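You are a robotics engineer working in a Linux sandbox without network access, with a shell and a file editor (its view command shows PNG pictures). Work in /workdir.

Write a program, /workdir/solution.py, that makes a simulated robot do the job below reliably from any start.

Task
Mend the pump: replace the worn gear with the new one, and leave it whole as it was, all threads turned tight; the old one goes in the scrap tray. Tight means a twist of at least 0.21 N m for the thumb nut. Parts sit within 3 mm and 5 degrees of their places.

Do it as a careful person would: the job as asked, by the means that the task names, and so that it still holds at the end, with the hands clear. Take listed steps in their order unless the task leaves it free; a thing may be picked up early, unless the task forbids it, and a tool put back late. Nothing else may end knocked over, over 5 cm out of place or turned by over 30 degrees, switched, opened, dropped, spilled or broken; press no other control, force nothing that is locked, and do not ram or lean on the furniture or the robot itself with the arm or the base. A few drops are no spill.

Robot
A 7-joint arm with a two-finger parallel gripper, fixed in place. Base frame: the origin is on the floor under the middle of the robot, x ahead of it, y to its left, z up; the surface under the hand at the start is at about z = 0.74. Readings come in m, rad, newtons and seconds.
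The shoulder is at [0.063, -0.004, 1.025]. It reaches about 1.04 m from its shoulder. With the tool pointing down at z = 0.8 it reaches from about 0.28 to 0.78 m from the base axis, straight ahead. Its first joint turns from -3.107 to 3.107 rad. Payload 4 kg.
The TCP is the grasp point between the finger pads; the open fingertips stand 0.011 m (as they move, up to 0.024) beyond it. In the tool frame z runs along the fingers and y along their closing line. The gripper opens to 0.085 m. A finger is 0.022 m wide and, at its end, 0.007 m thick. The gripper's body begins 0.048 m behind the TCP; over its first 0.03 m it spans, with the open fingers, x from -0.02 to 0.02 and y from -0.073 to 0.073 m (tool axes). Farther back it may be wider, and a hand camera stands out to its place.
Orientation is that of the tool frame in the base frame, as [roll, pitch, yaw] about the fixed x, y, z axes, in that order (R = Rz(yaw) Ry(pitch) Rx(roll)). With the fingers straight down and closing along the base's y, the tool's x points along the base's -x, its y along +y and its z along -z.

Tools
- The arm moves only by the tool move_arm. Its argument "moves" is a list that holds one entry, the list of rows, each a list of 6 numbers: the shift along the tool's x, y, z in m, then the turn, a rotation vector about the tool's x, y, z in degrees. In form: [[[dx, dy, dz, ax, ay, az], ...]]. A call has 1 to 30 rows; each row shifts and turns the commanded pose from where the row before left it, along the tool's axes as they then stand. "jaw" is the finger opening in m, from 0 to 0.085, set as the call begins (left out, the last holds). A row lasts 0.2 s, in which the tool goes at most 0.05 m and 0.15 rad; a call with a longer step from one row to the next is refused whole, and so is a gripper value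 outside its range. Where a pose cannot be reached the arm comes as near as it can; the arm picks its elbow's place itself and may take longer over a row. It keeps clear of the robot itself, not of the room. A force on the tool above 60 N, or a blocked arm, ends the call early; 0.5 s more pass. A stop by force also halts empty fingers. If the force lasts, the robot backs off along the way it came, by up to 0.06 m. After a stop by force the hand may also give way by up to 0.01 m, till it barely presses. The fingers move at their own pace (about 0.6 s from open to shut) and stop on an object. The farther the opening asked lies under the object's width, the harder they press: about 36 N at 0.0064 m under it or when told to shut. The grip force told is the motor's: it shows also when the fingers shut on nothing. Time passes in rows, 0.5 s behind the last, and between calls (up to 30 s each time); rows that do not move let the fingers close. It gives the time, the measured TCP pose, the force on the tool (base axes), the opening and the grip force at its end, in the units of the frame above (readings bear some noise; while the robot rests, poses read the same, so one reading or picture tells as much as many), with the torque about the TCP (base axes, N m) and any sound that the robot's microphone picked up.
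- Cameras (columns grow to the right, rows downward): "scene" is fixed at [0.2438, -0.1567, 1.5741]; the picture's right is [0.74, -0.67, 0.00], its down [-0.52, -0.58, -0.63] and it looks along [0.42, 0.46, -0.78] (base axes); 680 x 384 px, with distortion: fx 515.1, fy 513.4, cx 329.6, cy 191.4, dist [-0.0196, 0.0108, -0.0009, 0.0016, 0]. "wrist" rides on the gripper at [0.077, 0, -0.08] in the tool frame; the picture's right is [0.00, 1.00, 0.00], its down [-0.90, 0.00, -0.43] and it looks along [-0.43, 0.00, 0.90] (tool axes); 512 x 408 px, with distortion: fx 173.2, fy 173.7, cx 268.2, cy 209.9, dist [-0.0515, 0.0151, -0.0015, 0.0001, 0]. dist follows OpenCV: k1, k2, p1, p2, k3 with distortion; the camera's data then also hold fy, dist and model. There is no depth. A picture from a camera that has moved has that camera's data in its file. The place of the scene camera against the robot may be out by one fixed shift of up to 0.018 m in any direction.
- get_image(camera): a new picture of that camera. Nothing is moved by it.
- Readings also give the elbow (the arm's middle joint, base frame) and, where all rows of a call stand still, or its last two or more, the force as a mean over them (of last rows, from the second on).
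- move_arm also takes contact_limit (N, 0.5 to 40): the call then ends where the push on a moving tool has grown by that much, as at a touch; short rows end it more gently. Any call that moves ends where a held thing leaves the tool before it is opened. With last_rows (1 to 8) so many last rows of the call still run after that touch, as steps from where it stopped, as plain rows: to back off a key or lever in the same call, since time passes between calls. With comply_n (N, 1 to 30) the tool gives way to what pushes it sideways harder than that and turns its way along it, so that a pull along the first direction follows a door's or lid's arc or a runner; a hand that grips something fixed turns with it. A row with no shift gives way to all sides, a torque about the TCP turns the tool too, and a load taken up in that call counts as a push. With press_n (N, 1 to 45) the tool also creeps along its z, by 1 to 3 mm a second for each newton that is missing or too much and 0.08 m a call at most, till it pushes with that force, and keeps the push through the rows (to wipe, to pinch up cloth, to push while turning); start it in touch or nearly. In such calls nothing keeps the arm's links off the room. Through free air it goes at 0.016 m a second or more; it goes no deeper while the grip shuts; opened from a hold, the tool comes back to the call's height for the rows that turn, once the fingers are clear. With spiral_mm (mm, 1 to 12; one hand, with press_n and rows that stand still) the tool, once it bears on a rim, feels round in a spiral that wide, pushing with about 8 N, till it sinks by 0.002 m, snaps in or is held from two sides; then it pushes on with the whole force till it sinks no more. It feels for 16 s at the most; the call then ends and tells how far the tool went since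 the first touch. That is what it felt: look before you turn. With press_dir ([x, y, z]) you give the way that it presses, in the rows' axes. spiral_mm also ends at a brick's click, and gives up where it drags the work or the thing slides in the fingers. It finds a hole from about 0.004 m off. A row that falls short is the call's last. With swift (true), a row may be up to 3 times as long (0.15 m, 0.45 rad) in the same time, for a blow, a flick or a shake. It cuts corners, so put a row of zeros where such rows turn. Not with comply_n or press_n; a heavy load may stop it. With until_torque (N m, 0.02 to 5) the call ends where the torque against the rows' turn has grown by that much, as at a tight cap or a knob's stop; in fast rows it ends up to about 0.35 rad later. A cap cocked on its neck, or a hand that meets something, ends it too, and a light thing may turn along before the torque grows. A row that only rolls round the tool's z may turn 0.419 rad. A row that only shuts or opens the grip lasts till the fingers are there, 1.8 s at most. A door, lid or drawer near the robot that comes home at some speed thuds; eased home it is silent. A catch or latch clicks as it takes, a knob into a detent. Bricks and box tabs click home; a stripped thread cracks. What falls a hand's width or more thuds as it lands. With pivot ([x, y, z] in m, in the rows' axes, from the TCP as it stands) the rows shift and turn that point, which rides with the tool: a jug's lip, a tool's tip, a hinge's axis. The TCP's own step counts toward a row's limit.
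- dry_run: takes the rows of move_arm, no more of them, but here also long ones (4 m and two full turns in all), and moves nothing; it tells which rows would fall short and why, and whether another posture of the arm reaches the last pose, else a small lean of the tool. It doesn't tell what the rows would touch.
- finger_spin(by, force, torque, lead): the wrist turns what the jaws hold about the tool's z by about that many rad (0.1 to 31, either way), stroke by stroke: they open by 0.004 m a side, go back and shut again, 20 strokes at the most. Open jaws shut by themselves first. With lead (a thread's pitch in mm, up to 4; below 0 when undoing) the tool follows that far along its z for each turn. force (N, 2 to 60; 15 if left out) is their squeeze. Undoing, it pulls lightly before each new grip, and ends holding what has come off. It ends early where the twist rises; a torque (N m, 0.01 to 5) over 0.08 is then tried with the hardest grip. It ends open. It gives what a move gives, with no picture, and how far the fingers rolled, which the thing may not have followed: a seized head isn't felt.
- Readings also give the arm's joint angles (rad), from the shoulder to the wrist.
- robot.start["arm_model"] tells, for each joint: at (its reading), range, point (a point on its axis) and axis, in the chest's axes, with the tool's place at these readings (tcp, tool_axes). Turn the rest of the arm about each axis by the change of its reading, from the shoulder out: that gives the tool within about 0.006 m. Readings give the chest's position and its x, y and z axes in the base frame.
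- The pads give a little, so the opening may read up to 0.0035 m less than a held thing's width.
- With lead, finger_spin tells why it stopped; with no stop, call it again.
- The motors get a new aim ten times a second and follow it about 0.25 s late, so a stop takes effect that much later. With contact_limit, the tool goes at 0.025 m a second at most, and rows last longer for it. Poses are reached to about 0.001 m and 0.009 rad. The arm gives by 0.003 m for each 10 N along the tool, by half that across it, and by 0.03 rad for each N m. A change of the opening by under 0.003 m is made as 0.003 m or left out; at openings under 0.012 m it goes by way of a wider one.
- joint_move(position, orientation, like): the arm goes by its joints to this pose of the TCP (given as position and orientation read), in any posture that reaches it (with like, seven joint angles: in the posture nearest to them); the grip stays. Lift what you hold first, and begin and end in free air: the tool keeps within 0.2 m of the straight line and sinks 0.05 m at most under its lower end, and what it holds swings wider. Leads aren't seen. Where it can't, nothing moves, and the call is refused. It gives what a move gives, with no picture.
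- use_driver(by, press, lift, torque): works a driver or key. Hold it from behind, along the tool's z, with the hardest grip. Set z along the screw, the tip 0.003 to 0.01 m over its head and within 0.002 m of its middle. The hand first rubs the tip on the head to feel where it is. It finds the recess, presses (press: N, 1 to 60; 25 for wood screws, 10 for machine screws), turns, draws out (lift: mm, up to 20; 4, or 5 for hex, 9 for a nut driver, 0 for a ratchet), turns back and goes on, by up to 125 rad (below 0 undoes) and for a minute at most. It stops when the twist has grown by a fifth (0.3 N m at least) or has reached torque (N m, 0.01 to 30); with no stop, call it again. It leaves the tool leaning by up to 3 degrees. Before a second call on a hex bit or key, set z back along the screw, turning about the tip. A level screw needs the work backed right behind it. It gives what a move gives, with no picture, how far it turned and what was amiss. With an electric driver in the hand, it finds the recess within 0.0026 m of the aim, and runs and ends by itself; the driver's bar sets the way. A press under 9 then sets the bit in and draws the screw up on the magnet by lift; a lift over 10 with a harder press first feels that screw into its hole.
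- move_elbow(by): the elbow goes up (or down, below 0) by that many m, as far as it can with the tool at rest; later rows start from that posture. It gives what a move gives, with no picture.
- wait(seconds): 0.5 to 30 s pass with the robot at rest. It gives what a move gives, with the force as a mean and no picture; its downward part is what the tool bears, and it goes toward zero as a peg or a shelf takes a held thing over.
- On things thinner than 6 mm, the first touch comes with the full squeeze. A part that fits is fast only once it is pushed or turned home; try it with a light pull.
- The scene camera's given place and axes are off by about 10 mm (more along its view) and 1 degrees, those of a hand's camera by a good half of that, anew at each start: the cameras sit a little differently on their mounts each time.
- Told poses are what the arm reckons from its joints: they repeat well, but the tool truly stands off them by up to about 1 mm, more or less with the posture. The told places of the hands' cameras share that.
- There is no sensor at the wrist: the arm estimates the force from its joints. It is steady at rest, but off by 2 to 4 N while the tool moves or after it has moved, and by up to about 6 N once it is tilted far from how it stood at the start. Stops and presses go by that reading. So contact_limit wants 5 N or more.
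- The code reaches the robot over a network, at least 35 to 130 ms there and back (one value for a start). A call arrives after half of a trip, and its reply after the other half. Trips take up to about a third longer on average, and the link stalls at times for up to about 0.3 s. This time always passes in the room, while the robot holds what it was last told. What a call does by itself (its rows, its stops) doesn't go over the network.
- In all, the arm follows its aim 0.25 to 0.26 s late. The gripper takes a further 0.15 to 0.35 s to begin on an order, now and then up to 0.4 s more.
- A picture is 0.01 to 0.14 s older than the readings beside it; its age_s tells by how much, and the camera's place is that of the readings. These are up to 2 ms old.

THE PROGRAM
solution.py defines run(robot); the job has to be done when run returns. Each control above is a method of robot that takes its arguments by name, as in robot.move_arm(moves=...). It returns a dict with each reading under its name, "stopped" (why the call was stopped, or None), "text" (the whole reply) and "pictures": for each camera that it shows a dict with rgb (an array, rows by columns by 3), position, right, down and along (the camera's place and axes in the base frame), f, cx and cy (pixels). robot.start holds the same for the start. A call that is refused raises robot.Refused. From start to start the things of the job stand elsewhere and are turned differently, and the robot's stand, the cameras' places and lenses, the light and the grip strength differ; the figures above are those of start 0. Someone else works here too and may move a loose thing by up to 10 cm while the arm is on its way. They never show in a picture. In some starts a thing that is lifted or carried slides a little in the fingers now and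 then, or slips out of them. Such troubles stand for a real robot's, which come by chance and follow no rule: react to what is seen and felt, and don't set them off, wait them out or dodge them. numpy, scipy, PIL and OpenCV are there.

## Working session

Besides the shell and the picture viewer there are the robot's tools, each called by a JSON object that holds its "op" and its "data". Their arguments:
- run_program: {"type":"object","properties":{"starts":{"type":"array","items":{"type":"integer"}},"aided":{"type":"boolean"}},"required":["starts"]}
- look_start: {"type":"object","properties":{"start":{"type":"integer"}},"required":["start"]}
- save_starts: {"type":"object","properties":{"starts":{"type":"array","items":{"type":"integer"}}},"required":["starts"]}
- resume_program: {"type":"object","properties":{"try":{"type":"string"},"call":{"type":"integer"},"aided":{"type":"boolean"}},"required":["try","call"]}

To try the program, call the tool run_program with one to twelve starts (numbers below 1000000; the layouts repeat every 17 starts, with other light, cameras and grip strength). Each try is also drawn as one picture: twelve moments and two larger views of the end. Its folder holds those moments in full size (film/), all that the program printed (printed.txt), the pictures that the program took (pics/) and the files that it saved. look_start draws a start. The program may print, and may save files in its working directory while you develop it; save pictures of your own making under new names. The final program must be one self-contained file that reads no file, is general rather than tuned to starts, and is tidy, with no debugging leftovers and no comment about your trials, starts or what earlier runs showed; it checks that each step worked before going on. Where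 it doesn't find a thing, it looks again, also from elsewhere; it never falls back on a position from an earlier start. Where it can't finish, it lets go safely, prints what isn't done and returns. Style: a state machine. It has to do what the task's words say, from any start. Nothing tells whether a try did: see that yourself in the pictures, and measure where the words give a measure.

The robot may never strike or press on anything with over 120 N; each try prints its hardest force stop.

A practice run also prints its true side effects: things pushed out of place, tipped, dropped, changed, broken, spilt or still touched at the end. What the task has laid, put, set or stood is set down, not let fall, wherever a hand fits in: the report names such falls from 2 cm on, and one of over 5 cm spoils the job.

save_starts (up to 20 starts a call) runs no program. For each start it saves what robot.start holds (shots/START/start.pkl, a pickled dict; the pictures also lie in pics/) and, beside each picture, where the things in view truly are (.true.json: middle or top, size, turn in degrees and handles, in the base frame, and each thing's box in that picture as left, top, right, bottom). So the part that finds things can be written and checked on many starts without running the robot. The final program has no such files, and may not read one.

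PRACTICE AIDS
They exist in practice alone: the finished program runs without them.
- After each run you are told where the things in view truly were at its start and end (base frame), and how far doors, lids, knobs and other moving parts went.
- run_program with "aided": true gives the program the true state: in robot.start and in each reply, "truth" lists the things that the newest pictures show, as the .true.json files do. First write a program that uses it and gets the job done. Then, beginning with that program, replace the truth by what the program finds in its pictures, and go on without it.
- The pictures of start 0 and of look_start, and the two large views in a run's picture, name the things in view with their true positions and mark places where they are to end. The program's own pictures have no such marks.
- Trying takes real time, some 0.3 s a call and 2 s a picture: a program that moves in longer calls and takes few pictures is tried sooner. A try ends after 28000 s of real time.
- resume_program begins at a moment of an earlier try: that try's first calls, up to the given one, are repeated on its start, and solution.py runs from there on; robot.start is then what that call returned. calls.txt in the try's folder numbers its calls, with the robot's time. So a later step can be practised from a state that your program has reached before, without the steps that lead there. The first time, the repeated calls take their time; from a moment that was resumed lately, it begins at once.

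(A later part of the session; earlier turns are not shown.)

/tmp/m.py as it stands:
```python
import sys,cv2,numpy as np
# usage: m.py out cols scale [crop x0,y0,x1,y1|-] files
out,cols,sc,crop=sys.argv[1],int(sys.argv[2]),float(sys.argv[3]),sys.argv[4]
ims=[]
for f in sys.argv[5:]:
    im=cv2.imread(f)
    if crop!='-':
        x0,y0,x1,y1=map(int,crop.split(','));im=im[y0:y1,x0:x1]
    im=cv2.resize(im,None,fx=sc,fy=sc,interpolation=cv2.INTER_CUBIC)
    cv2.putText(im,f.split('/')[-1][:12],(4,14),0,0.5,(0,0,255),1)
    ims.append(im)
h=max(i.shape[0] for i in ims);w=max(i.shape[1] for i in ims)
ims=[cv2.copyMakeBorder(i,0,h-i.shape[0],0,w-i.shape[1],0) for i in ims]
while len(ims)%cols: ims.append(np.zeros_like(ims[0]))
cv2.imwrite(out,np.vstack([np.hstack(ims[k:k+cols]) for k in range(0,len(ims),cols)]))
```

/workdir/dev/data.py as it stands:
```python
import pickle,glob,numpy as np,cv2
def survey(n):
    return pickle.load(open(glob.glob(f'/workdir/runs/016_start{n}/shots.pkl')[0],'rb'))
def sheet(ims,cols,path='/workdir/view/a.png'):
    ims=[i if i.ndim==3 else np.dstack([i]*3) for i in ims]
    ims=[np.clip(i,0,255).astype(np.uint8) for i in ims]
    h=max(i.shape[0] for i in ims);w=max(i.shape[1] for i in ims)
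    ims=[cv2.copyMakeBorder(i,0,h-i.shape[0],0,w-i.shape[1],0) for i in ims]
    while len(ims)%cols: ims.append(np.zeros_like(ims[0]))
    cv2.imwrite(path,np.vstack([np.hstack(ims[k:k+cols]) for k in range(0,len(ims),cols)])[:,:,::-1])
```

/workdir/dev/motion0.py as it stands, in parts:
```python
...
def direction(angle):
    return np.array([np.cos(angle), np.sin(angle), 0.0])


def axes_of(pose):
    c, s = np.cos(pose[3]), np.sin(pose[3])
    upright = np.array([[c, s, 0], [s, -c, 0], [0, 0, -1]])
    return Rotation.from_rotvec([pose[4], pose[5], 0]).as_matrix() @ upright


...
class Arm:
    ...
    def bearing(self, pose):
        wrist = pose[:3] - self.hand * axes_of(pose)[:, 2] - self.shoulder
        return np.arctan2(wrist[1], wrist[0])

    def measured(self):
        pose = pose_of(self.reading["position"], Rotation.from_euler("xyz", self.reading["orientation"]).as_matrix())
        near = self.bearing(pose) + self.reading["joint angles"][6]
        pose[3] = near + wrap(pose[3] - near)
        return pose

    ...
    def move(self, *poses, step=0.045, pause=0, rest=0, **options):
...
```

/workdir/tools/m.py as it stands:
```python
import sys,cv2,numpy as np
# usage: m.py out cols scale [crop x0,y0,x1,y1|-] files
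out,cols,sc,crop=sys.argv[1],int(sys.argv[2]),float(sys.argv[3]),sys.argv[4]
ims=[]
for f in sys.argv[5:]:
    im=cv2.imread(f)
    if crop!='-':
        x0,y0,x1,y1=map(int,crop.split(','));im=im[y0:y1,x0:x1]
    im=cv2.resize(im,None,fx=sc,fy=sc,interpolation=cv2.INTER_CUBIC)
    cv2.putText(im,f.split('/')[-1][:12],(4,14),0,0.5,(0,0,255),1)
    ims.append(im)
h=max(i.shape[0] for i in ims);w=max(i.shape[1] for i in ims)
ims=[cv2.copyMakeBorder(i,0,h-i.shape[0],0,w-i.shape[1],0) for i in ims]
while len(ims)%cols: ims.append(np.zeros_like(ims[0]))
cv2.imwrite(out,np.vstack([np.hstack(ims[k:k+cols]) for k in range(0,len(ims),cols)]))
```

View /workdir/view/b.png

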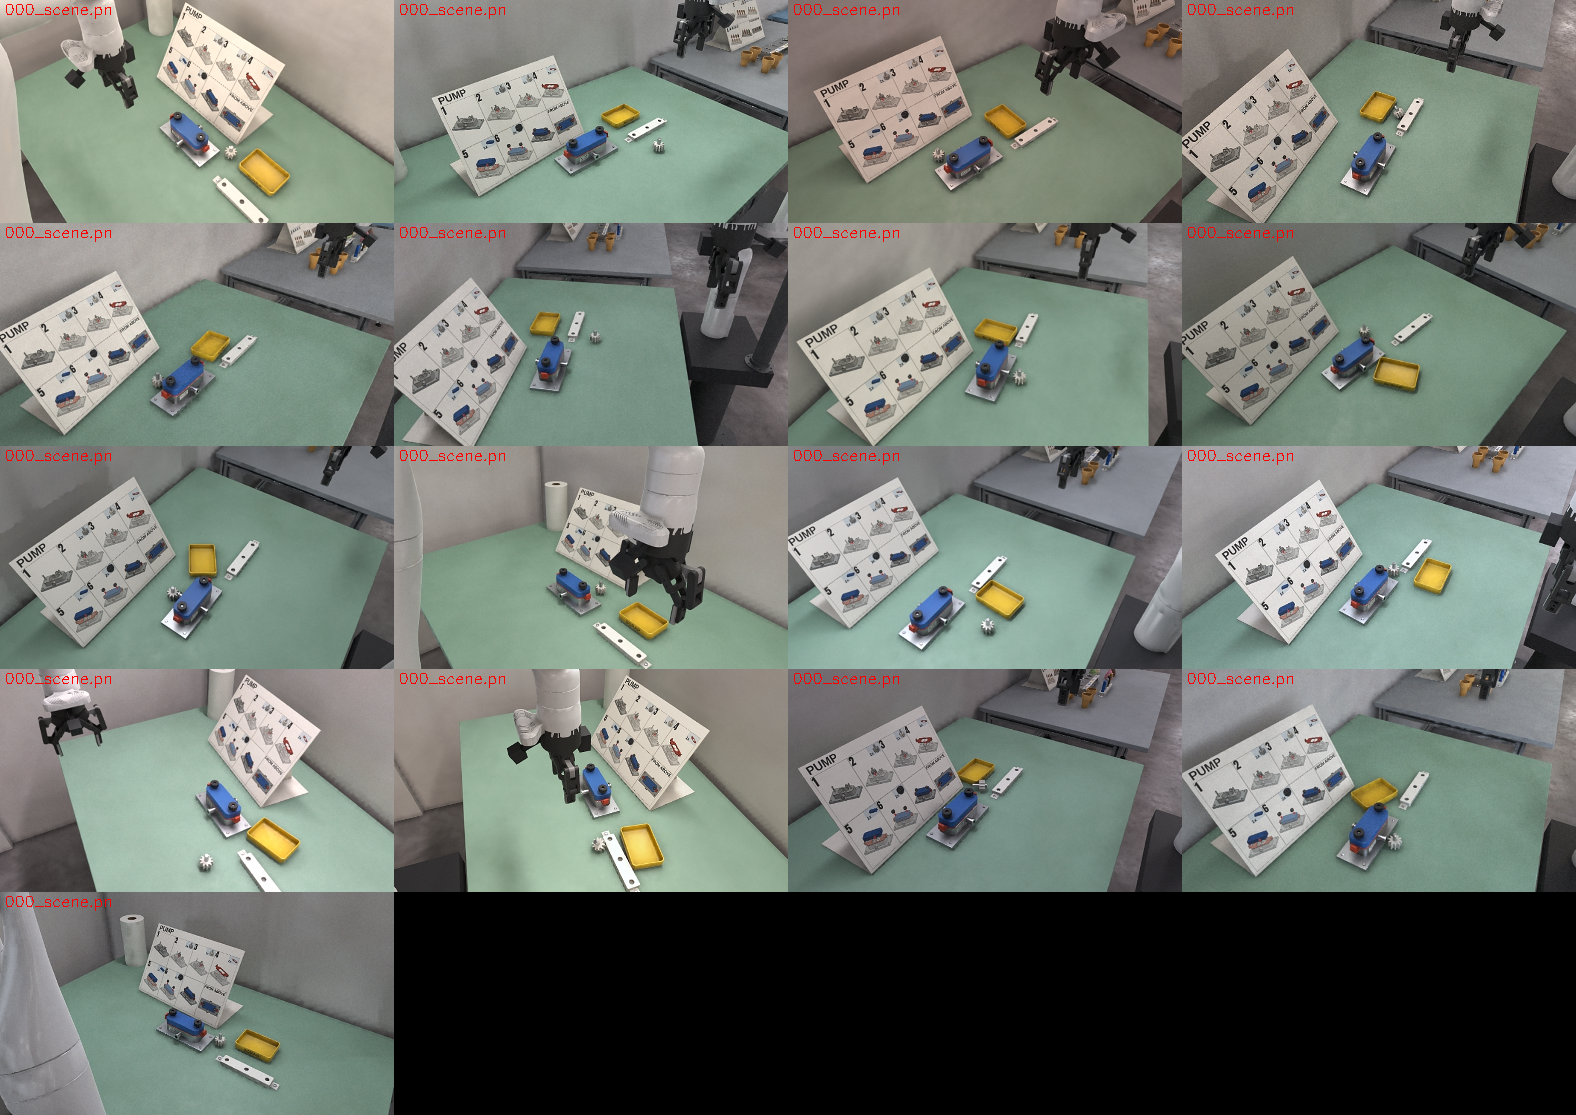

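```bash
cd /workdir/dev; python3 -c "
from data import *
ims=[]
for n in (3,4,9,12,13,14,15,6):
    S=survey(n)
    for s in S[-4:]:
        ims.append(cv2.resize(s[1]['rgb'][110:240,203:333],None,fx=1.5,fy=1.5,interpolation=cv2.INTER_CUBIC))
sheet(ims,8)
"; ls ../runs/010_start0/pics ../runs/009_start0/pics | head -80
```

```text
../runs/009_start0/pics:
082_wrist.json
082_wrist.png
091_wrist.json
091_wrist.png
093_wrist.json
093_wrist.png
097_wrist.json
097_wrist.png
099_wrist.json
099_wrist.png
106_wrist.json
106_wrist.png
108_wrist.json
108_wrist.png

../runs/010_start0/pics:
110_wrist.json
110_wrist.png
115_wrist.json
115_wrist.png
117_wrist.json
117_wrist.png
119_wrist.json
119_wrist.png
121_wrist.json
121_wrist.png
124_wrist.json
124_wrist.png
131_wrist.json
131_wrist.png
133_wrist.json
133_wrist.png
136_wrist.json
136_wrist.png
139_wrist.json
139_wrist.png
141_wrist.json
141_wrist.png
```

View /workdir/view/a.png

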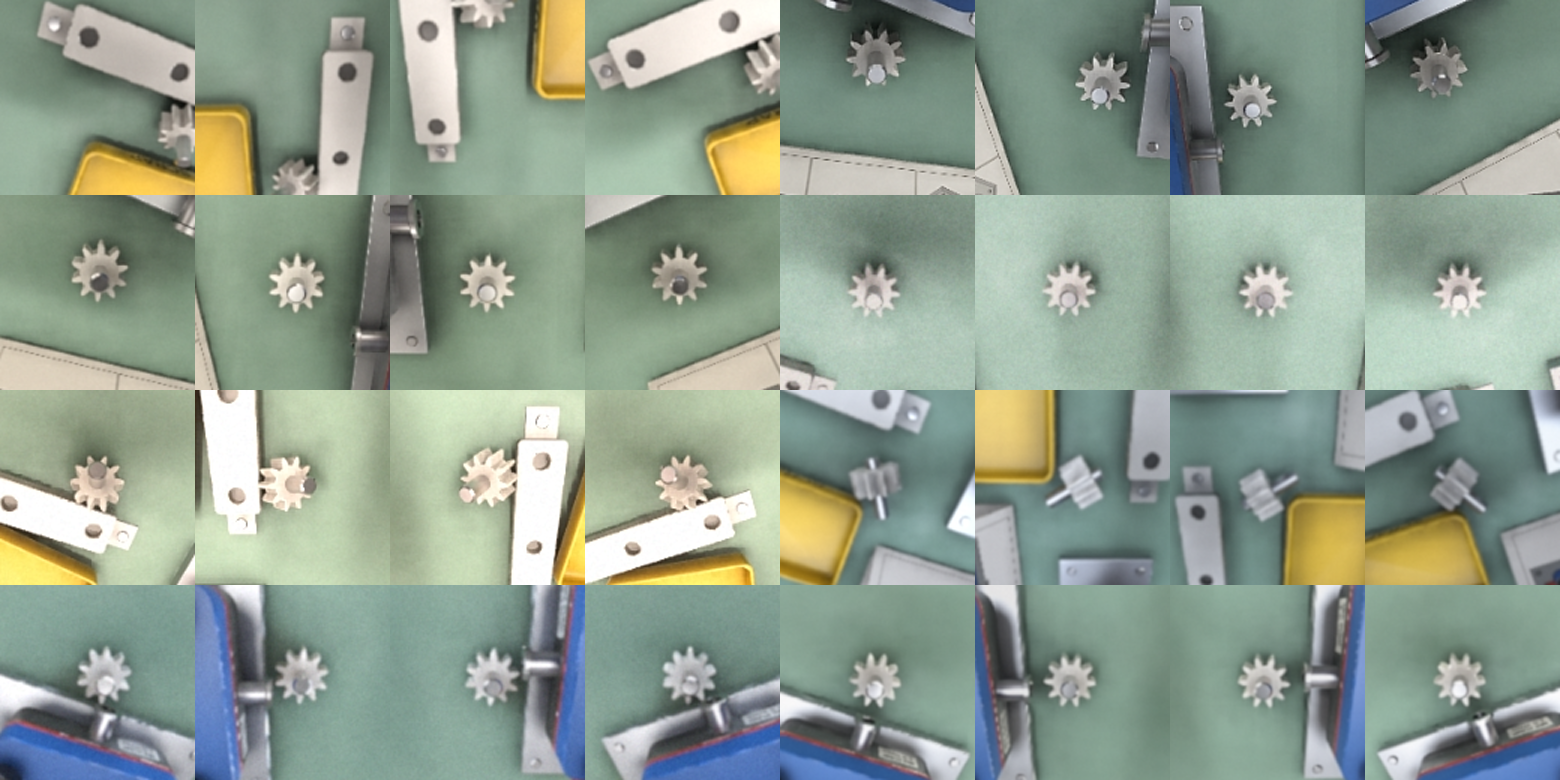

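```bash
cd /workdir; python3 tools/m.py view/b.png 4 0.95 60,40,476,330 runs/009_start0/pics/*.png runs/010_start0/pics/*.png; cd dev; python3 -c "
from data import *
S=survey(3)
for s in S: print(s[0],np.round(s[3],3),[ (t['centre'],t['yaw'],t['tilt']) for t in s[2] if t['name']=='new gear'])
"
```

```text
over [ 0.63 -0.05  0.94] [([0.621, -0.039, 0.764], -160.0, 31)]
over [0.63 0.12 0.94] [([0.621, -0.039, 0.764], -160.0, 31)]
over [0.63 0.23 0.94] [([0.621, -0.039, 0.764], -160.0, 31)]
cal [0.632 0.108 0.88 ] [([0.621, -0.039, 0.764], -160.0, 31)]
cal [0.589 0.108 0.88 ] [([0.621, -0.039, 0.764], -160.0, 31)]
cal [0.589 0.151 0.881] [([0.621, -0.039, 0.764], -160.0, 31)]
cal [0.632 0.151 0.881] [([0.621, -0.039, 0.764], -160.0, 31)]
cal [0.611 0.179 0.93 ] [([0.621, -0.039, 0.764], -160.0, 31)]
gear [ 0.648 -0.1    0.874] [([0.621, -0.039, 0.764], -160.0, 31)]
gear [ 0.62  -0.08   0.874] [([0.621, -0.039, 0.764], -160.0, 31)]
gear [ 0.62  -0.14   0.874] [([0.621, -0.039, 0.764], -160.0, 31)]
gear [ 0.648 -0.12   0.874] [([0.621, -0.039, 0.764], -160.0, 31)]
```

View /workdir/view/b.png

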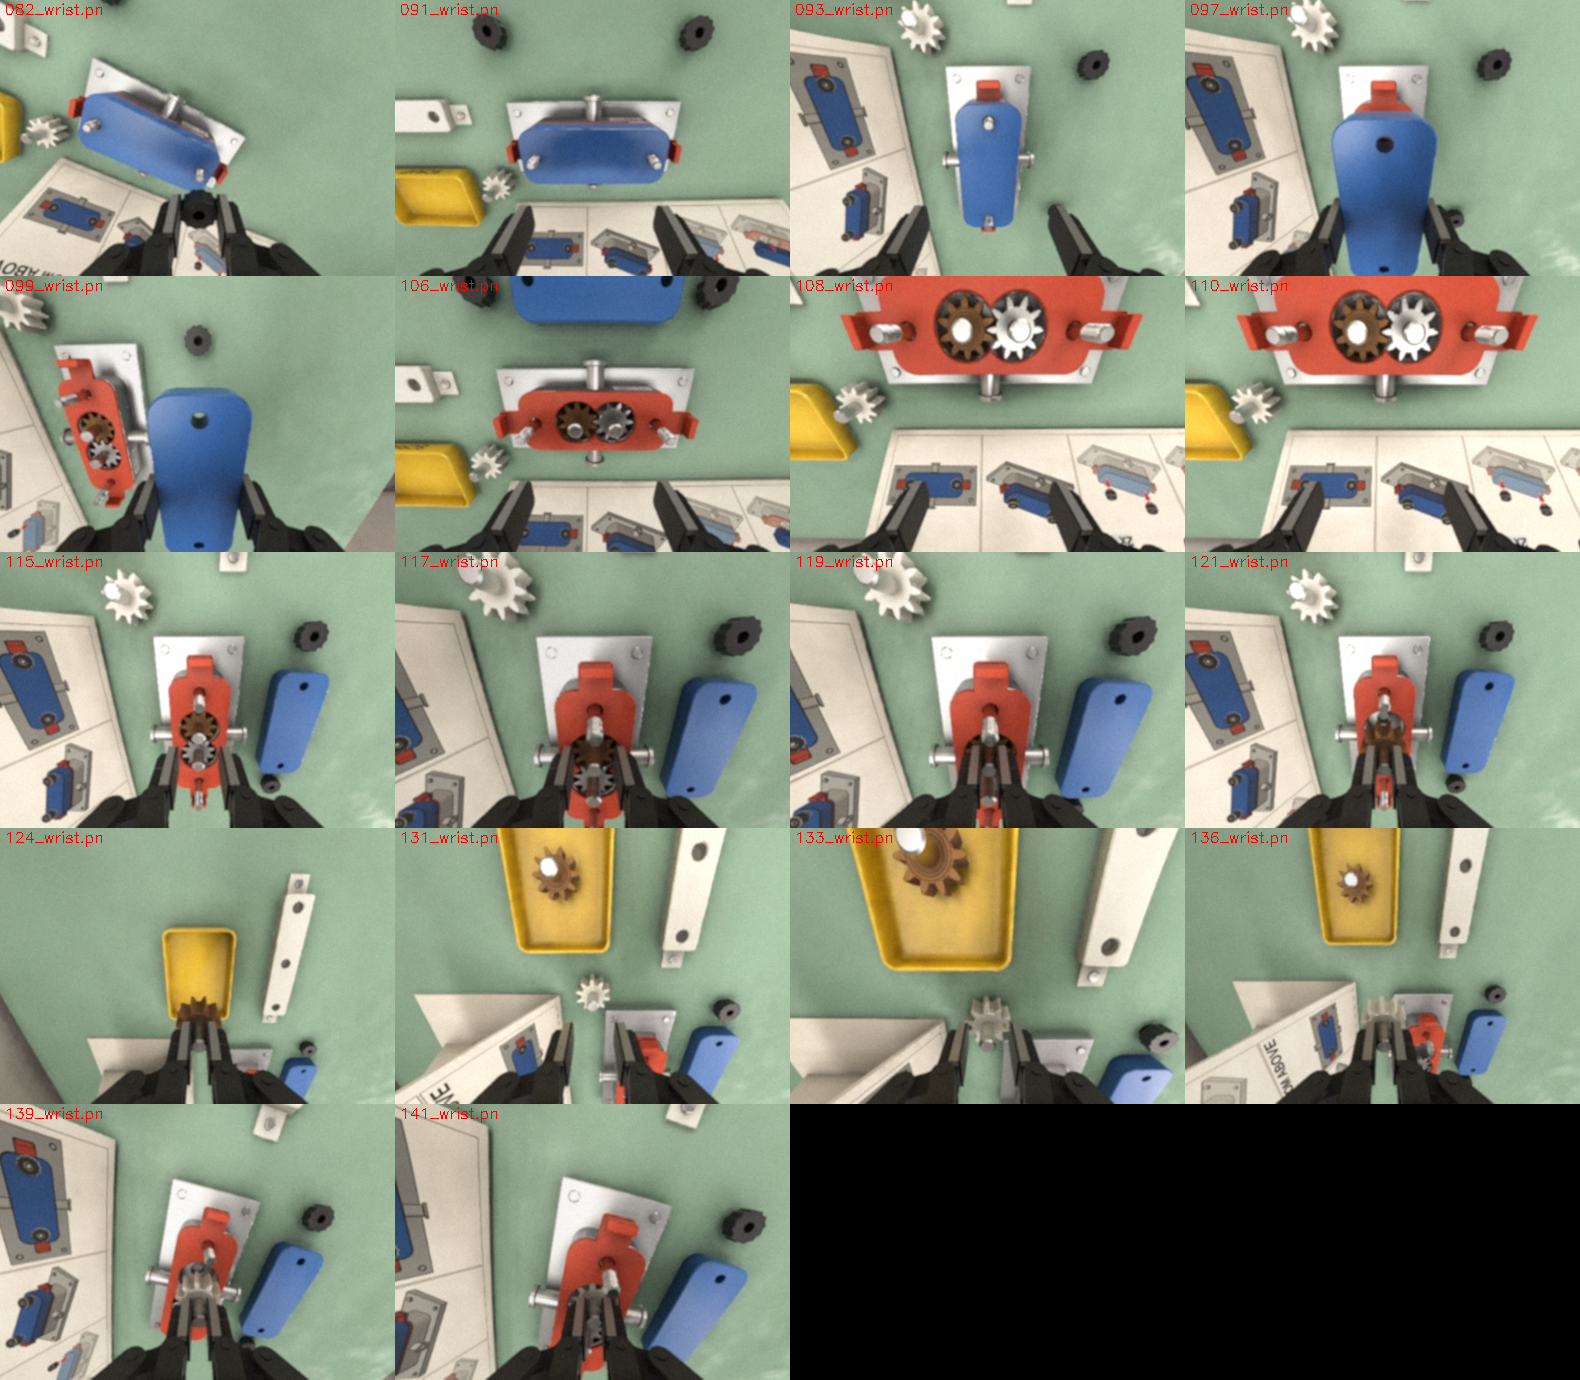

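```bash
cd /workdir/runs/016_start3; ls; cat log.txt | cut -c1-200; cut -c1-420 calls.txt | head -12
```

```text
calls.txt
film
film.png
log.txt
pics
printed.txt
shots.pkl
solution.py
over [ 0.63  -0.05   0.94   2.842  0.     0.   ] [-0.3 -0.3  0.1 -3.6 -2.1 -1.4] [2.496, -1.052, 1.768, 1.206, 1.021, 1.587, 2.325] 3.1 5 1798078016
over [0.63  0.12  0.94  2.842 0.    0.   ] [ 0.  -0.2 -0.2 -2.6 -2.1 -1.4] [2.819, -1.049, 1.81, 1.155, 1.004, 1.585, 2.068] 5.0 7 1798078018
over [0.63  0.3   0.94  2.842 0.    0.   ] [  0.3 -70.5   0.   -7.6   2.5  -3.9] [3.06, -1.204, 1.569, 0.991, 1.264, 1.766, 1.894] 6.9 11 1798078022
cal [0.631 0.179 0.88  2.356 0.    0.   ] [  0.6 -71.2  -0.2 -12.2   3.9  -4. ] [2.759, -1.25, 1.609, 1.258, 1.253, 1.628, 1.463] 8.6 13 1798078024
cal [0.589 0.179 0.88  0.785 0.    0.   ] [ -0.2 -71.1  -0.1 -10.4   2.5  -0.3] [2.707, -1.1, 1.775, 1.438, 1.072, 1.449, -0.148] 11.9 18 1798078029
cal [ 0.589  0.221  0.88  -0.785  0.     0.   ] [  0.5 -69.9   0.9 -10.6   2.5   0.3] [2.864, -0.951, 2.07, 1.391, 0.84, 1.285, -1.637] 15.2 23 1798078034
cal [ 0.631  0.221  0.88  -2.356  0.     0.   ] [  0.3 -70.1   0.8  -8.8   1.   -0.4] [3.021, -0.906, 2.407, 1.201, 0.592, 1.243, -2.967] 18.5 29 1798078040
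cal [ 0.61   0.25   0.93  -1.571  0.     0.   ] [  0.7 -70.7   0.5  -9.2   5.   -1.6] [2.998, -0.885, 2.206, 1.189, 0.686, 1.375, -2.3] 20.6 33 1798078043
gear [ 0.649 -0.029  0.875 -2.793  0.     0.   ] [ -1.2 -70.9  -1.2  -5.5   2.2  -1.3] [2.639, -0.899, 2.505, 1.183, 0.517, 1.215, -2.92] 24.2 38 1798078049
gear [ 0.621 -0.009  0.875 -1.571  0.     0.   ] [ -1.  -70.7  -1.4  -9.2   5.    0.4] [2.515, -0.927, 2.22, 1.328, 0.735, 1.239, -1.908] 26.9 43 1798078053
gear [ 0.621 -0.069  0.875  1.571  0.     0.   ] [ -1.2 -70.7  -1.   -3.8   5.   -5.6] [2.318, -1.218, 1.674, 1.288, 1.201, 1.567, 1.121] 32.4 50 1798078060
gear [ 0.649 -0.049  0.875  2.793  0.     0.   ] [ -1.3 -70.4  -1.4  -5.5   7.1  -2.6] [2.41, -1.293, 1.58, 1.175, 1.306, 1.665, 2.332] 35.1 54 1798078065
1 1.3 s move_arm
2 3.1 s move_arm
3 3.2 s get_image
4 5.0 s move_arm
5 5.0 s get_image
6 6.9 s move_arm
7 7.0 s get_image
8 8.6 s move_arm
9 8.7 s get_image
10 11.9 s move_arm
11 12.0 s get_image
12 15.2 s move_arm
```

```bash
cd /workdir; python3 -c "
import pickle,glob,numpy as np
for f in sorted(glob.glob('shots/*/start.pkl'),key=lambda f:int(f.split('/')[1])):
    s=pickle.load(open(f,'rb'))
    print(f.split('/')[1],np.round(s['position'],2),s['joint angles'],np.round(s['chest position'],3),np.round(s['elbow'],2))
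s=pickle.load(open('shots/0/start.pkl','rb'))
print(s['arm_model']); print(s.keys())
s=pickle.load(open('shots/3/start.pkl','rb'))
print(s['arm_model']['range'])
"; for n in 4 6 9 12 13 14 15; do echo $n; cut -c1-170 runs/016_start$n/log.txt | sed -n '1p;4p;7p;9p;12p'; done
```

```text
0 [0.44 0.32 1.05] [0.684, 0.456, -0.007, 1.267, 0.003, 1.419, 2.452] [0.    0.    1.025] [0.21 0.11 1.4 ]
1 [ 0.46 -0.06  1.09] [0.26, 0.243, 0.553, 1.48, -0.127, 1.454, -2.847] [-0.    -0.     1.025] [0.16 0.02 1.43]
2 [0.44 0.12 1.12] [-0.218, 0.284, -0.73, 1.377, 0.187, 1.552, 2.646] [ 0.    -0.     1.025] [ 0.17 -0.03  1.43]
3 [ 0.46 -0.02  1.05] [2.164, -0.782, 1.412, 1.625, 0.773, 1.644, 2.396] [-0.    -0.     1.025] [ 0.23 -0.24  1.33]
4 [ 0.45 -0.1   1.05] [0.164, 0.244, 0.546, 1.604, -0.131, 1.328, -2.74] [-0.     0.     1.025] [0.17 0.01 1.43]
5 [0.2  0.4  1.11] [1.218, 0.267, -0.007, 1.356, 0.002, 1.52, 1.918] [-0.    -0.     1.025] [0.1  0.1  1.43]
6 [0.47 0.06 1.04] [-0.564, 0.475, -1.096, 1.531, 0.428, 1.396, 2.581] [0.    0.    1.025] [ 0.21 -0.11  1.4 ]
7 [0.46 0.05 1.1 ] [-0.73, 0.618, -1.548, 1.426, 0.621, 1.676, 2.403] [ 0.    -0.     1.025] [ 0.23 -0.17  1.37]
8 [ 0.44 -0.32  1.06] [-0.524, 0.456, 0.302, 1.241, -0.133, 1.464, -2.332] [-0.    -0.     1.025] [ 0.22 -0.1   1.4 ]
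9 [ 0.44 -0.14  1.07] [-0.044, 0.229, 0.41, 1.538, -0.093, 1.396, -2.681] [0.    0.    1.025] [ 0.16 -0.01  1.43]
10 [ 0.43 -0.15  1.06] [-0.066, 0.234, 0.417, 1.555, -0.096, 1.374, -2.651] [0.    0.    1.025] [ 0.16 -0.01  1.43]
11 [0.19 0.42 1.09] [1.258, 0.3, 0.0, 1.365, 0.0, 1.475, 1.883] [0.    0.    1.025] [0.1  0.12 1.43]
12 [ 0.48 -0.26  1.03] [-0.19, 0.482, 0.592, 1.328, -0.264, 1.41, -2.372] [-0.    -0.     1.025] [ 0.25 -0.04  1.4 ]
13 [0.45 0.1  1.03] [-0.494, 0.452, -1.105, 1.611, 0.414, 1.337, 2.473] [0.    0.    1.025] [ 0.21 -0.09  1.41]
14 [0.46 0.06 1.11] [-0.674, 0.506, -1.37, 1.375, 0.497, 1.646, 2.513] [ 0.    -0.     1.025] [ 0.21 -0.13  1.4 ]
15 [ 0.43 -0.08  1.11] [0.267, 0.162, 0.588, 1.484, -0.091, 1.524, -2.822] [ 0.    -0.     1.025] [0.13 0.01 1.44]
16 [0.2  0.45 1.02] [1.251, 0.412, -0.007, 1.431, 0.002, 1.3, 1.881] [0.    0.    1.025] [0.12 0.16 1.41]
17 [0.54 0.03 1.01] [-0.454, 0.604, -0.925, 1.37, 0.478, 1.4, 2.679] [-0.     0.     1.025] [ 0.27 -0.11  1.37]
18 [0.39 0.24 1.12] [0.511, 0.236, -0.162, 1.349, 0.037, 1.559, 2.473] [-0.     0.     1.025] [0.15 0.04 1.43]
19 [ 0.46 -0.06  1.08] [2.084, -0.764, 1.37, 1.532, 0.757, 1.737, 2.508] [-0.    -0.     1.025] [ 0.21 -0.24  1.33]
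20 [ 0.46 -0.    1.06] [2.232, -0.819, 1.344, 1.588, 0.803, 1.724, 2.311] [ 0.    -0.     1.024] [ 0.25 -0.23  1.32]
29 [ 0.1  -0.45  1.06] [-1.295, 0.34, 0.283, 1.398, -0.094, 1.417, -1.567] [-0.    -0.     1.025] [ 0.09 -0.14  1.42]
30 [0.46 0.03 1.09] [-0.77, 0.653, -1.581, 1.457, 0.656, 1.667, 2.4] [ 0.    -0.     1.025] [ 0.23 -0.18  1.36]
31 [0.37 0.27 1.11] [0.733, 0.236, 0.014, 1.367, -0.003, 1.538, 2.423] [-0.     0.     1.025] [0.14 0.06 1.43]
48 [0.49 0.09 1.02] [-0.374, 0.478, -0.909, 1.525, 0.384, 1.325, 2.569] [-0.     0.     1.025] [ 0.23 -0.08  1.4 ]
65 [0.45 0.1  1.09] [-0.539, 0.429, -1.199, 1.438, 0.398, 1.541, 2.503] [0.    0.    1.025] [ 0.2  -0.1   1.41]
1003 [0.43 0.16 1.08] [-0.328, 0.4, -1.082, 1.478, 0.353, 1.475, 2.384] [ 0.    -0.     1.025] [ 0.21 -0.06  1.41]
5014 [0.43 0.   1.07] [2.145, -0.705, 1.372, 1.644, 0.691, 1.642, 2.367] [0.    0.    1.025] [ 0.21 -0.22  1.35]
77777 [ 0.46 -0.    1.1 ] [2.218, -0.717, 1.388, 1.477, 0.719, 1.761, 2.417] [-0.     0.     1.025] [ 0.23 -0.21  1.35]
{'at': [0.68399, 0.45536, -0.00646, 1.26711, 0.00262, 1.41878, 2.45166], 'range': [[-3.05433, 3.05433], [-2.19911, 2.19911], [-3.05433, 3.05433], [0.03491, 2.53073], [-3.05433, 3.05433], [-2.04204, 2.04204], [-3.05433, 3.05433]], 'point': [[0.06, 0.0, -0.1284], [0.0634, -0.0042, 0.0], [0.1391, 0.0494, 0.1889], [0.2068, 0.1127, 0.3779], [0.3616, 0.2488, 0.3465], [0.4422, 0.3156, 0.3305], [0.4421, 0.3158, 0.163]], 'axis': [[0.0, 0.0, 1.0], [-0.6319, 0.775, 0.0], [-0.3408, -0.2779, -0.8981], [-0.6364, 0.7714, 0.0028], [-0.7623, -0.6294, 0.151], [-0.6367, 0.7711, 0.0002], [-0.0002, -0.0004, 1.0]], 'slides': [False, False, False, False, False, False, False], 'tcp': [0.4422, 0.3159, 0.021], 'tool_axes': [[-1.0, -0.0002, -0.0002], [-0.0002, 1.0, 0.0004], [0.0002, 0.0004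, -1.0]]}
dict_keys(['stopped', 'text', 'clock', 'position', 'orientation', 'force', 'torque', 'grip_width', 'gripper_force', 'joint angles', 'elbow', 'chest position', 'chest axes', 'pictures', 'arm_model'])
[[-3.05433, 3.05433], [-2.19911, 2.19911], [-3.05433, 3.05433], [0.03491, 2.53073], [-3.05433, 3.05433], [-2.04204, 2.04204], [-3.05433, 3.05433]]
4
over [0.68  0.05  0.94  2.842 0.    0.   ] [-0.3  0.1 -1.2 -0.6 -0.   5.2] [-0.169, 0.932, -0.688, 0.892, 0.536, 1.468, 2.491] 11.3 11 1798077966
cal [0.681 0.279 0.88  2.356 0.    0.   ] [ 0.5 -0.8 -1.3 -3.2  1.1 -1.1] [0.272, 1.126, -0.6, 0.613, 0.538, 1.494, 1.749] 17.1 25 1798077980
cal [ 0.681  0.321  0.88  -2.356  0.     0.   ] [-0.1 -0.6 -1.1  0.2 -2.5  0.3] [0.522, 1.154, 0.246, 0.44, -0.223, 1.56, -2.775] 27.0 43 1798077998
gear [ 0.763  0.344  0.875  3.491  0.114 -0.234] [ 0.4 -0.6 -0.7  0.2  0.7 -3.5] [0.374, 1.208, -0.456, 0.421, 0.45, 1.29, 2.932] 39.6 58 1798078013
gear [ 0.763  0.324  0.875  2.793  0.096 -0.209] [ 0.6 -0.4 -0.7 -4.1 -4.6 -2.5] [0.37, 1.204, -0.365, 0.401, 0.365, 1.33, 2.276] 57.2 72 1798078027
6
over [0.68  0.    0.94  2.842 0.    0.   ] [ 0.6 -1.2  0.6 -3.6  0.6 -0.2] [-0.284, 0.951, -0.798, 0.902, 0.625, 1.485, 2.524] 3.5 6 1798077957
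cal [0.681 0.229 0.88  2.356 0.    0.   ] [ 0.5  0.   0.  -1.2  2.5 -2.5] [0.145, 1.082, -0.691, 0.757, 0.602, 1.44, 1.752] 9.0 19 1798077970
cal [ 0.681  0.271  0.88  -2.356  0.     0.   ] [ 0.1  0.1 -0.6 -5.8 -1.1 -1.1] [0.483, 1.056, 0.257, 0.66, -0.222, 1.442, -2.688] 18.9 38 1798077989
gear [0.607 0.255 0.875 3.491 0.    0.   ] [ 0.2 -0.2 -0.6  5.5  3.4  1.2] [0.07, 1.009, -0.892, 1.105, 0.742, 1.333, 2.63] 30.9 52 1798078003
gear [0.607 0.235 0.875 2.793 0.    0.   ] [ 0.2 -0.1 -0.2  1.5  1.5 -0.5] [0.063, 0.953, -0.782, 1.148, 0.642, 1.274, 1.997] 48.0 69 1798078020
9
over [0.63  0.05  0.94  2.842 0.    0.   ] [ 0.3 -0.4 -0.3 -0.6  2.4  2.4] [-0.29, 0.85, -0.836, 1.15, 0.6, 1.379, 2.372] 11.0 10 1798078058
cal [0.631 0.279 0.88  2.356 0.    0.   ] [ 0.5 -0.3 -0.3 -0.2 -2.5 -0.3] [0.206, 1.016, -0.684, 0.922, 0.583, 1.367, 1.611] 17.8 19 1798078067
cal [ 0.631  0.321  0.88  -2.356  0.     0.   ] [ 0.7 -0.   0.1  0.2 -4.7 -0.4] [0.63, 0.988, 0.34, 0.82, -0.283, 1.37, -2.735] 27.7 37 1798078085
gear [ 0.731  0.27   0.875  3.491  0.026 -0.065] [ 1.  -0.3 -0.1  3.6  0.7  2.4] [0.293, 1.22, -0.564, 0.38, 0.532, 1.527, 3.0] 39.6 50 1798078098
gear [ 0.731  0.25   0.875  2.793  0.017 -0.047] [ 0.8 -0.5  0.1 -0.8 -0.3 -4.1] [0.251, 1.211, -0.623, 0.417, 0.585, 1.532, 2.302] 57.1 68 1798078116
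12
over [ 0.1   -0.63   0.94   1.271  0.     0.   ] [-0.6  1.1 -0.7  0.2  2.4  0.9] [-1.613, 0.885, -0.279, 0.853, 0.218, 1.428, 2.672] 8.9 9 1798078075
cal [ 0.329 -0.631  0.88   0.785  0.     0.   ] [ 0.1  0.3 -1.2  1.6  1.1  4. ] [-1.211, 1.103, -0.175, 0.565, 0.159, 1.484, 1.904] 15.6 22 1798078088
cal [ 0.371 -0.631  0.88  -3.927 -0.009 -0.004] [-0.1  0.8 -1.1  1.8 -0.6  4.1] [-1.002, 1.175, 0.6, 0.436, -0.546, 1.588, -2.683] 25.3 39 1798078105
gear [ 0.21  -0.497  0.875 -4.363  0.     0.   ] [-0.1  1.1 -0.4 -2.9 -2.8  1.8] [-0.82, 0.759, 0.801, 1.525, -0.583, 1.107, -2.618] 30.8 49 1798078115
gear [ 0.19  -0.497  0.875  1.222  0.     0.   ] [ 0.1  0.5 -0.5 -3.7 -3.1 -2.7] [-1.679, 0.738, -0.621, 1.51, 0.469, 1.044, 2.161] 41.5 65 1798078131
13
over [0.63  0.05  0.94  2.842 0.    0.   ] [-0.2 -0.1  0.   5.4 -1.5  0.5] [-0.284, 0.845, -0.826, 1.154, 0.597, 1.375, 2.375] 3.2 6 1798077957
cal [0.631 0.279 0.88  2.356 0.    0.   ] [ 0.3 -1.   0.1 -0.2  2.5 -2.5] [0.204, 1.007, -0.674, 0.932, 0.571, 1.354, 1.614] 8.7 16 1798077967
cal [ 0.631  0.321  0.88  -2.356  0.     0.   ] [-0.2 -0.5  0.1 -1.8 -1.1 -4. ] [0.644, 0.983, 0.375, 0.84, -0.314, 1.36, -2.719] 18.4 35 1798077987
gear [ 0.567  0.108  0.875 -2.793  0.     0.   ] [-0.1 -0.8 -0.3 -3.5  0.5 -6.2] [0.504, 0.684, 0.497, 1.522, -0.361, 1.021, -2.709] 24.2 45 1798077996
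gear [0.567 0.088 0.875 2.793 0.    0.   ] [ 0.  -0.  -0.4  5.5  2.2  1.3] [-0.335, 0.857, -0.939, 1.492, 0.723, 1.166, 2.068] 35.1 59 1798078011
14
over [0.68  0.    0.94  2.842 0.    0.   ] [-0.1 -0.3 -0.3  1.4  0.9 -2.4] [-0.332, 1.0, -0.979, 0.906, 0.775, 1.532, 2.461] 3.5 6 1798077960
cal [0.681 0.229 0.88  2.356 0.    0.   ] [-0.4 -0.7 -0.1  1.8  4.7  2.4] [0.103, 1.126, -0.876, 0.754, 0.764, 1.489, 1.7] 8.8 18 1798077973
cal [ 0.681  0.271  0.88  -2.356  0.     0.   ] [-0.4  0.5 -0.8  1.2 -0.3  2.5] [0.412, 1.058, 0.007, 0.648, -0.007, 1.438, -2.763] 18.4 38 1798077992
gear [ 0.719  0.09   0.875 -2.793  0.     0.   ] [ 0.4 -0.1 -0.9  3.5 -0.6 -0.2] [0.171, 1.014, 0.112, 0.763, -0.096, 1.368, -2.882] 23.7 46 1798078001
gear [0.719 0.07  0.875 2.793 0.    0.   ] [-0.2  0.5 -0.7  1.5 -0.4  0.1] [-0.155, 1.152, -0.949, 0.754, 0.84, 1.501, 2.356] 34.3 62 1798078016
15
over [ 0.63  -0.05   0.94   2.842  0.     0.   ] [ 0.1  0.4 -1.8 -0.6 -0.3  4.3] [-0.37, 0.785, -0.593, 1.157, 0.421, 1.318, 2.653] 11.3 12 1798078081
cal [0.631 0.179 0.88  2.356 0.    0.   ] [ 0.2  0.3 -1.9 -2.2 -3.1 -2.5] [0.096, 0.873, -0.45, 1.136, 0.37, 1.206, 1.82] 17.1 22 1798078092
cal [ 0.631  0.221  0.88  -2.356  0.     0.   ] [ 0.2 -0.1 -1.9  2.2 -4.   1.7] [0.663, 0.923, 0.682, 1.089, -0.546, 1.3, -2.4] 27.0 40 1798078110
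gear [0.566 0.199 0.875 3.491 0.    0.   ] [ 0.4 -0.1 -1.9 -1.5  2.5 -2.3] [-0.01, 0.834, -0.73, 1.382, 0.574, 1.138, 2.695] 38.8 53 1798078122
gear [0.566 0.179 0.875 2.793 0.    0.   ] [ 0.2  0.1 -1.6  3.5 -1.5  0.5] [0.023, 0.777, -0.572, 1.41, 0.445, 1.087, 2.122] 55.9 70 1798078140
```

```bash
cd /workdir; cat dev/motion0.py > solution.py; cat >> solution.py <<'EOF'

def run(robot):
    arm=Arm(robot)
    p=arm.aim.copy()
    print(arm.reading['joint angles'])
    p[2]=max(p[2],1.08)
    b=arm.bearing(p)
    for k,(pos,h) in enumerate([(p[:3],b+1.5),(np.r_[arm.shoulder[:2]+0.33*direction(b)[:2],1.15],b+1.5)]):
        q=np.r_[pos,h,0,0]
        try:
            r=robot.joint_move(position=[float(v) for v in pos],orientation=[float(v) for v in Rotation.from_matrix(axes_of(q)).as_euler('xyz')],like=[float(b),0.3,0,1.45,0,1.4,1.5])
            print(k,r['text'][:600]); break
        except robot.Refused as e:
            print('refused',e)
    arm.reading=r; arm.aim=arm.measured()
    for y in (-0.1,0.3):
        arm.move(np.r_[0.6,y,0.95,0,0,0]); print(arm.reading['joint angles'],arm.reading['position'],arm.reading['clock'])
    arm.move(np.r_[0.5,0.0,0.95,0,0,0])
    arm.move(np.r_[0.9,0.0,0.95,0,0,0]); print(arm.reading['text'])
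EOF
```

```text
(no output)
```

{"op": "run_program", "data": {"starts": [3,19], "aided": true}}

```text
start 3: the program ran to its end; ended at 17 s after 5 calls; force stops 0; side effects: none; picture: runs/017_start3/film.png
truly, at the start (base frame, m): new gear middle [0.621, -0.039, 0.764], turned -160.0 degrees; pump gasket middle [0.61, 0.2, 0.791], turned -90.0 degrees; pump cover middle [0.61, 0.2, 0.797], turned -90.0 degrees; thumb nut middle [0.61, 0.254, 0.817], turned -90.0 degrees; thumb nut middle [0.61, 0.146, 0.817], turned -90.0 degrees; scrap tray top [0.7, -0.04, 0.744], turned -90.0 degrees; scrap tray middle [0.7, -0.04, 0.752], turned -90.0 degrees
truly, at the end (base frame, m): new gear middle [0.621, -0.039, 0.764], turned -160.0 degrees; pump gasket middle [0.61, 0.2, 0.791], turned -90.0 degrees; pump cover middle [0.61, 0.2, 0.797], turned -90.0 degrees; thumb nut middle [0.61, 0.254, 0.817], turned -90.0 degrees; thumb nut middle [0.61, 0.146, 0.817], turned -90.0 degrees; scrap tray top [0.7, -0.04, 0.744], turned -90.0 degrees; scrap tray middle [0.7, -0.04, 0.752], turned -90.0 degrees; leaflet middle [0.879, 0.302, 0.873], turned -87.0 degrees
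[2.164, -0.782, 1.412, 1.625, 0.773, 1.644, 2.396]
0 clock: 6.4
position: [0.46, -0.021, 1.0798]
orientation: [3.14, -0.002, 1.452]
force: [-0.2, 0.2, 0.4]
torque: [-0.06, 0.15, -0.01]
grip_width: 0.0853
gripper_force: 0.1
joint angles: [-0.077, 0.215, -0.024, 1.504, 0.003, 1.422, 1.503]
elbow: [0.149, -0.012, 1.4359]
chest position: [-0.0, -0.0, 1.025]
chest axes: [[1.0, 0.0, 0.0], [0.0, 1.0, 0.0], [0.0, 0.0, 1.0]]
[-0.037, 0.646, 0.272, 1.267, -0.168, 1.253, 0.307] [0.5993, -0.1003, 0.9503] 9.2
[0.593, 0.827, 0.215, 0.911, -0.155, 1.422, -0.426] [0.6003, 0.3007, 0.9494] 11.6
clock: 16.9
position: [0.758, -0.0012, 0.9487]
orientation: [3.138, -0.004, 0.0]
force: [-0.8, 0.1, 0.2]
torque: [-0.1, -0.04, 0.01]
grip_width: 0.0853
gripper_force: 0.1
joint angles: [0.003, 1.227, 0.305, 0.038, -0.298, 1.874, 0.009]
elbow: [0.4571, -0.0041, 1.1652]
out of reach, approached as far as the arm can: row 6 (row 6: joint 4 at its end (1 is at the shoulder); short by 0.008 m and 0.0 rad)
joints allow a turn about the tool's z of: [2.967, -2.967]
chest position: [-0.0, -0.0, 1.025]
chest axes: [[1.0, 0.0, 0.0], [0.0, 1.0, 0.0], [0.0, 0.0, 1.0]]

start 19: the program ran to its end; ended at 19 s after 5 calls; force stops 0; side effects: none; picture: runs/017_start19/film.png
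truly, at the start (base frame, m): new gear middle [0.689, 0.311, 0.765], turned 0.0 degrees; pump gasket middle [0.61, 0.25, 0.791], turned -90.0 degrees; pump cover middle [0.61, 0.25, 0.797], turned -90.0 degrees; thumb nut middle [0.61, 0.304, 0.817], turned -90.0 degrees; thumb nut middle [0.61, 0.196, 0.817], turned -90.0 degrees; scrap tray top [0.679, 0.043, 0.744], turned 180.0 degrees; scrap tray middle [0.679, 0.043, 0.752], turned 180.0 degrees
truly, at the end (base frame, m): new gear middle [0.689, 0.311, 0.765], turned 0.0 degrees; pump gasket middle [0.61, 0.25, 0.791], turned -90.0 degrees; pump cover middle [0.61, 0.25, 0.797], turned -90.0 degrees; thumb nut middle [0.61, 0.304, 0.817], turned -90.0 degrees; thumb nut middle [0.61, 0.196, 0.817], turned -90.0 degrees; scrap tray top [0.679, 0.043, 0.744], turned 180.0 degrees; scrap tray middle [0.679, 0.043, 0.752], turned 180.0 degrees; leaflet middle [0.856, 0.33, 0.873], turned -85.0 degrees
[2.084, -0.764, 1.37, 1.532, 0.757, 1.737, 2.508]
0 clock: 6.5
position: [0.4563, -0.0573, 1.08]
orientation: [-3.138, 0.0, 1.36]
force: [2.1, 1.6, 0.6]
torque: [0.06, 0.22, 0.17]
grip_width: 0.0851
gripper_force: 0.1
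joint angles: [-0.195, 0.218, -0.061, 1.501, 0.014, 1.426, 1.492]
elbow: [0.148, -0.0232, 1.4359]
chest position: [-0.0001, -0.0001, 1.0248]
chest axes: [[1.0, 0.0, 0.0], [0.0, 1.0, 0.0], [0.0, 0.0, 1.0]]
[-0.07, 0.644, 0.211, 1.265, -0.133, 1.243, 0.278] [0.6013, -0.1005, 0.95] 9.2
[0.569, 0.819, 0.162, 0.925, -0.117, 1.401, -0.442] [0.6024, 0.2983, 0.95] 12.3
clock: 18.9
position: [0.7588, -0.0009, 0.9506]
orientation: [3.138, -0.009, -0.003]
force: [0.4, -0.2, 0.8]
torque: [0.27, 0.0, 0.02]
grip_width: 0.0851
gripper_force: 0.0
joint angles: [0.002, 1.223, 0.216, 0.042, -0.209, 1.869, 0.005]
elbow: [0.4559, -0.0051, 1.1671]
out of reach, approached as far as the arm can: row 6 (row 6: joint 4 at its end (1 is at the shoulder); short by 0.009 m and 0.0 rad)
joints allow a turn about the tool's z of: [2.967, -2.967]
chest position: [-0.0001, -0.0001, 1.0248]
chest axes: [[1.0, 0.0, 0.0], [0.0, 1.0, 0.0], [0.0, 0.0, 1.0]]
```

```bash
cd /workdir/dev; cat > g_geometry.py <<'EOF'
"""Mend the gear pump: open it, swap the worn gear for the new one, close it and tighten the nuts."""
import itertools
from dataclasses import dataclass

import cv2
import numpy as np
from scipy import ndimage, optimize
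from scipy.spatial.transform import Rotation

# ---------------------------------------------------------------- geometry

UP = np.array([0.0, 0.0, 1.0])


def wrap(angle, period=2 * np.pi):
    return (angle + period / 2) % period - period / 2


def direction(angle):
    return np.array([np.cos(angle), np.sin(angle), 0.0])


def frame(position=(0, 0, 0), yaw=0.0, tilt=0.0, spin=0.0):
    """4 x 4 placement: its z leans by tilt toward the direction yaw, and it is turned by spin about that z."""
    matrix = np.eye(4)
    matrix[:3, :3] = Rotation.from_euler("ZYZ", [yaw, tilt, spin]).as_matrix()
    matrix[:3, 3] = position
    return matrix


def apply(matrix, points):
    return np.asarray(points) @ matrix[:3, :3].T + matrix[:3, 3]


def yaw_of(matrix):
    return np.arctan2(matrix[1, 0], matrix[0, 0])


def prism(outline, low, high):
    return np.array([[x, y, z] for z in (low, high) for x, y in outline])


def circle(radius, count=20):
    return [radius * direction(a)[:2] for a in np.arange(count) * 2 * np.pi / count]


def rectangle(length, width, corner=0.0):
    return [np.array([sx * (length / 2 - corner), sy * (width / 2 - corner)]) + corner * direction(a)[:2]
            for k, (sx, sy) in enumerate([(1, 1), (-1, 1), (-1, -1), (1, -1)])
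            for a in np.linspace(k, k + 1, 5 if corner else 1) * np.pi / 2]
EOF
cat > t2.py <<'EOF'
from g_geometry import *
from data import *
ims=[]
for N in (3,4,6,9,12,13,14,15):
    S=survey(N)
    rgb=cv2.GaussianBlur(S[1][1]['rgb'].astype(np.float32),(0,0),0.8)[:245]
    log=np.log(rgb+8); ch=log[...,[0,2]]-log[...,[1]]
    g=-(ch.sum(-1)); m=(g>0.12)&(np.abs(ch[...,0]-ch[...,1])<0.35)
    t=np.median(ch[m],0); print(N,t,ch[m].std(0),np.median(rgb[m],0))
    c=ch-t
    pale=(0.6*c[...,0]+0.4*c[...,1])/(-0.6*t[0]-0.4*t[1])
    ims+= [rgb, (c[...,0]*400+100),(c[...,1]*400+100)]
sheet([cv2.resize(i[30:,60:400],None,fx=.77,fy=.77) for i in ims],6)
EOF
python3 t2.py
```

```text
3 [-0.14593935 -0.11504698] [0.0114002  0.00890463] [128.67862 150.18741 133.02893]
4 [-0.18069983 -0.10003757] [0.01191397 0.01187869] [125.63082 152.13994 137.05357]
6 [-0.1786995  -0.10007143] [0.01259905 0.01141566] [134.97491 162.87512 146.45433]
9 [-0.1425755 -0.1519382] [0.01471664 0.01101311] [132.43776 154.52951 131.29936]
12 [-0.1373601  -0.09231949] [0.0120199  0.01110166] [165.1886  190.79575 172.93144]
13 [-0.08345222 -0.16850376] [0.01165465 0.00903167] [194.65732 212.47461 178.0831 ]
14 [-0.22065663 -0.03294086] [0.01459779 0.01127952] [122.38571 154.88054 149.62643]
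15 [-0.18420768 -0.07800722] [0.01461285 0.0139644 ] [138.58708 168.77824 155.75928]
```

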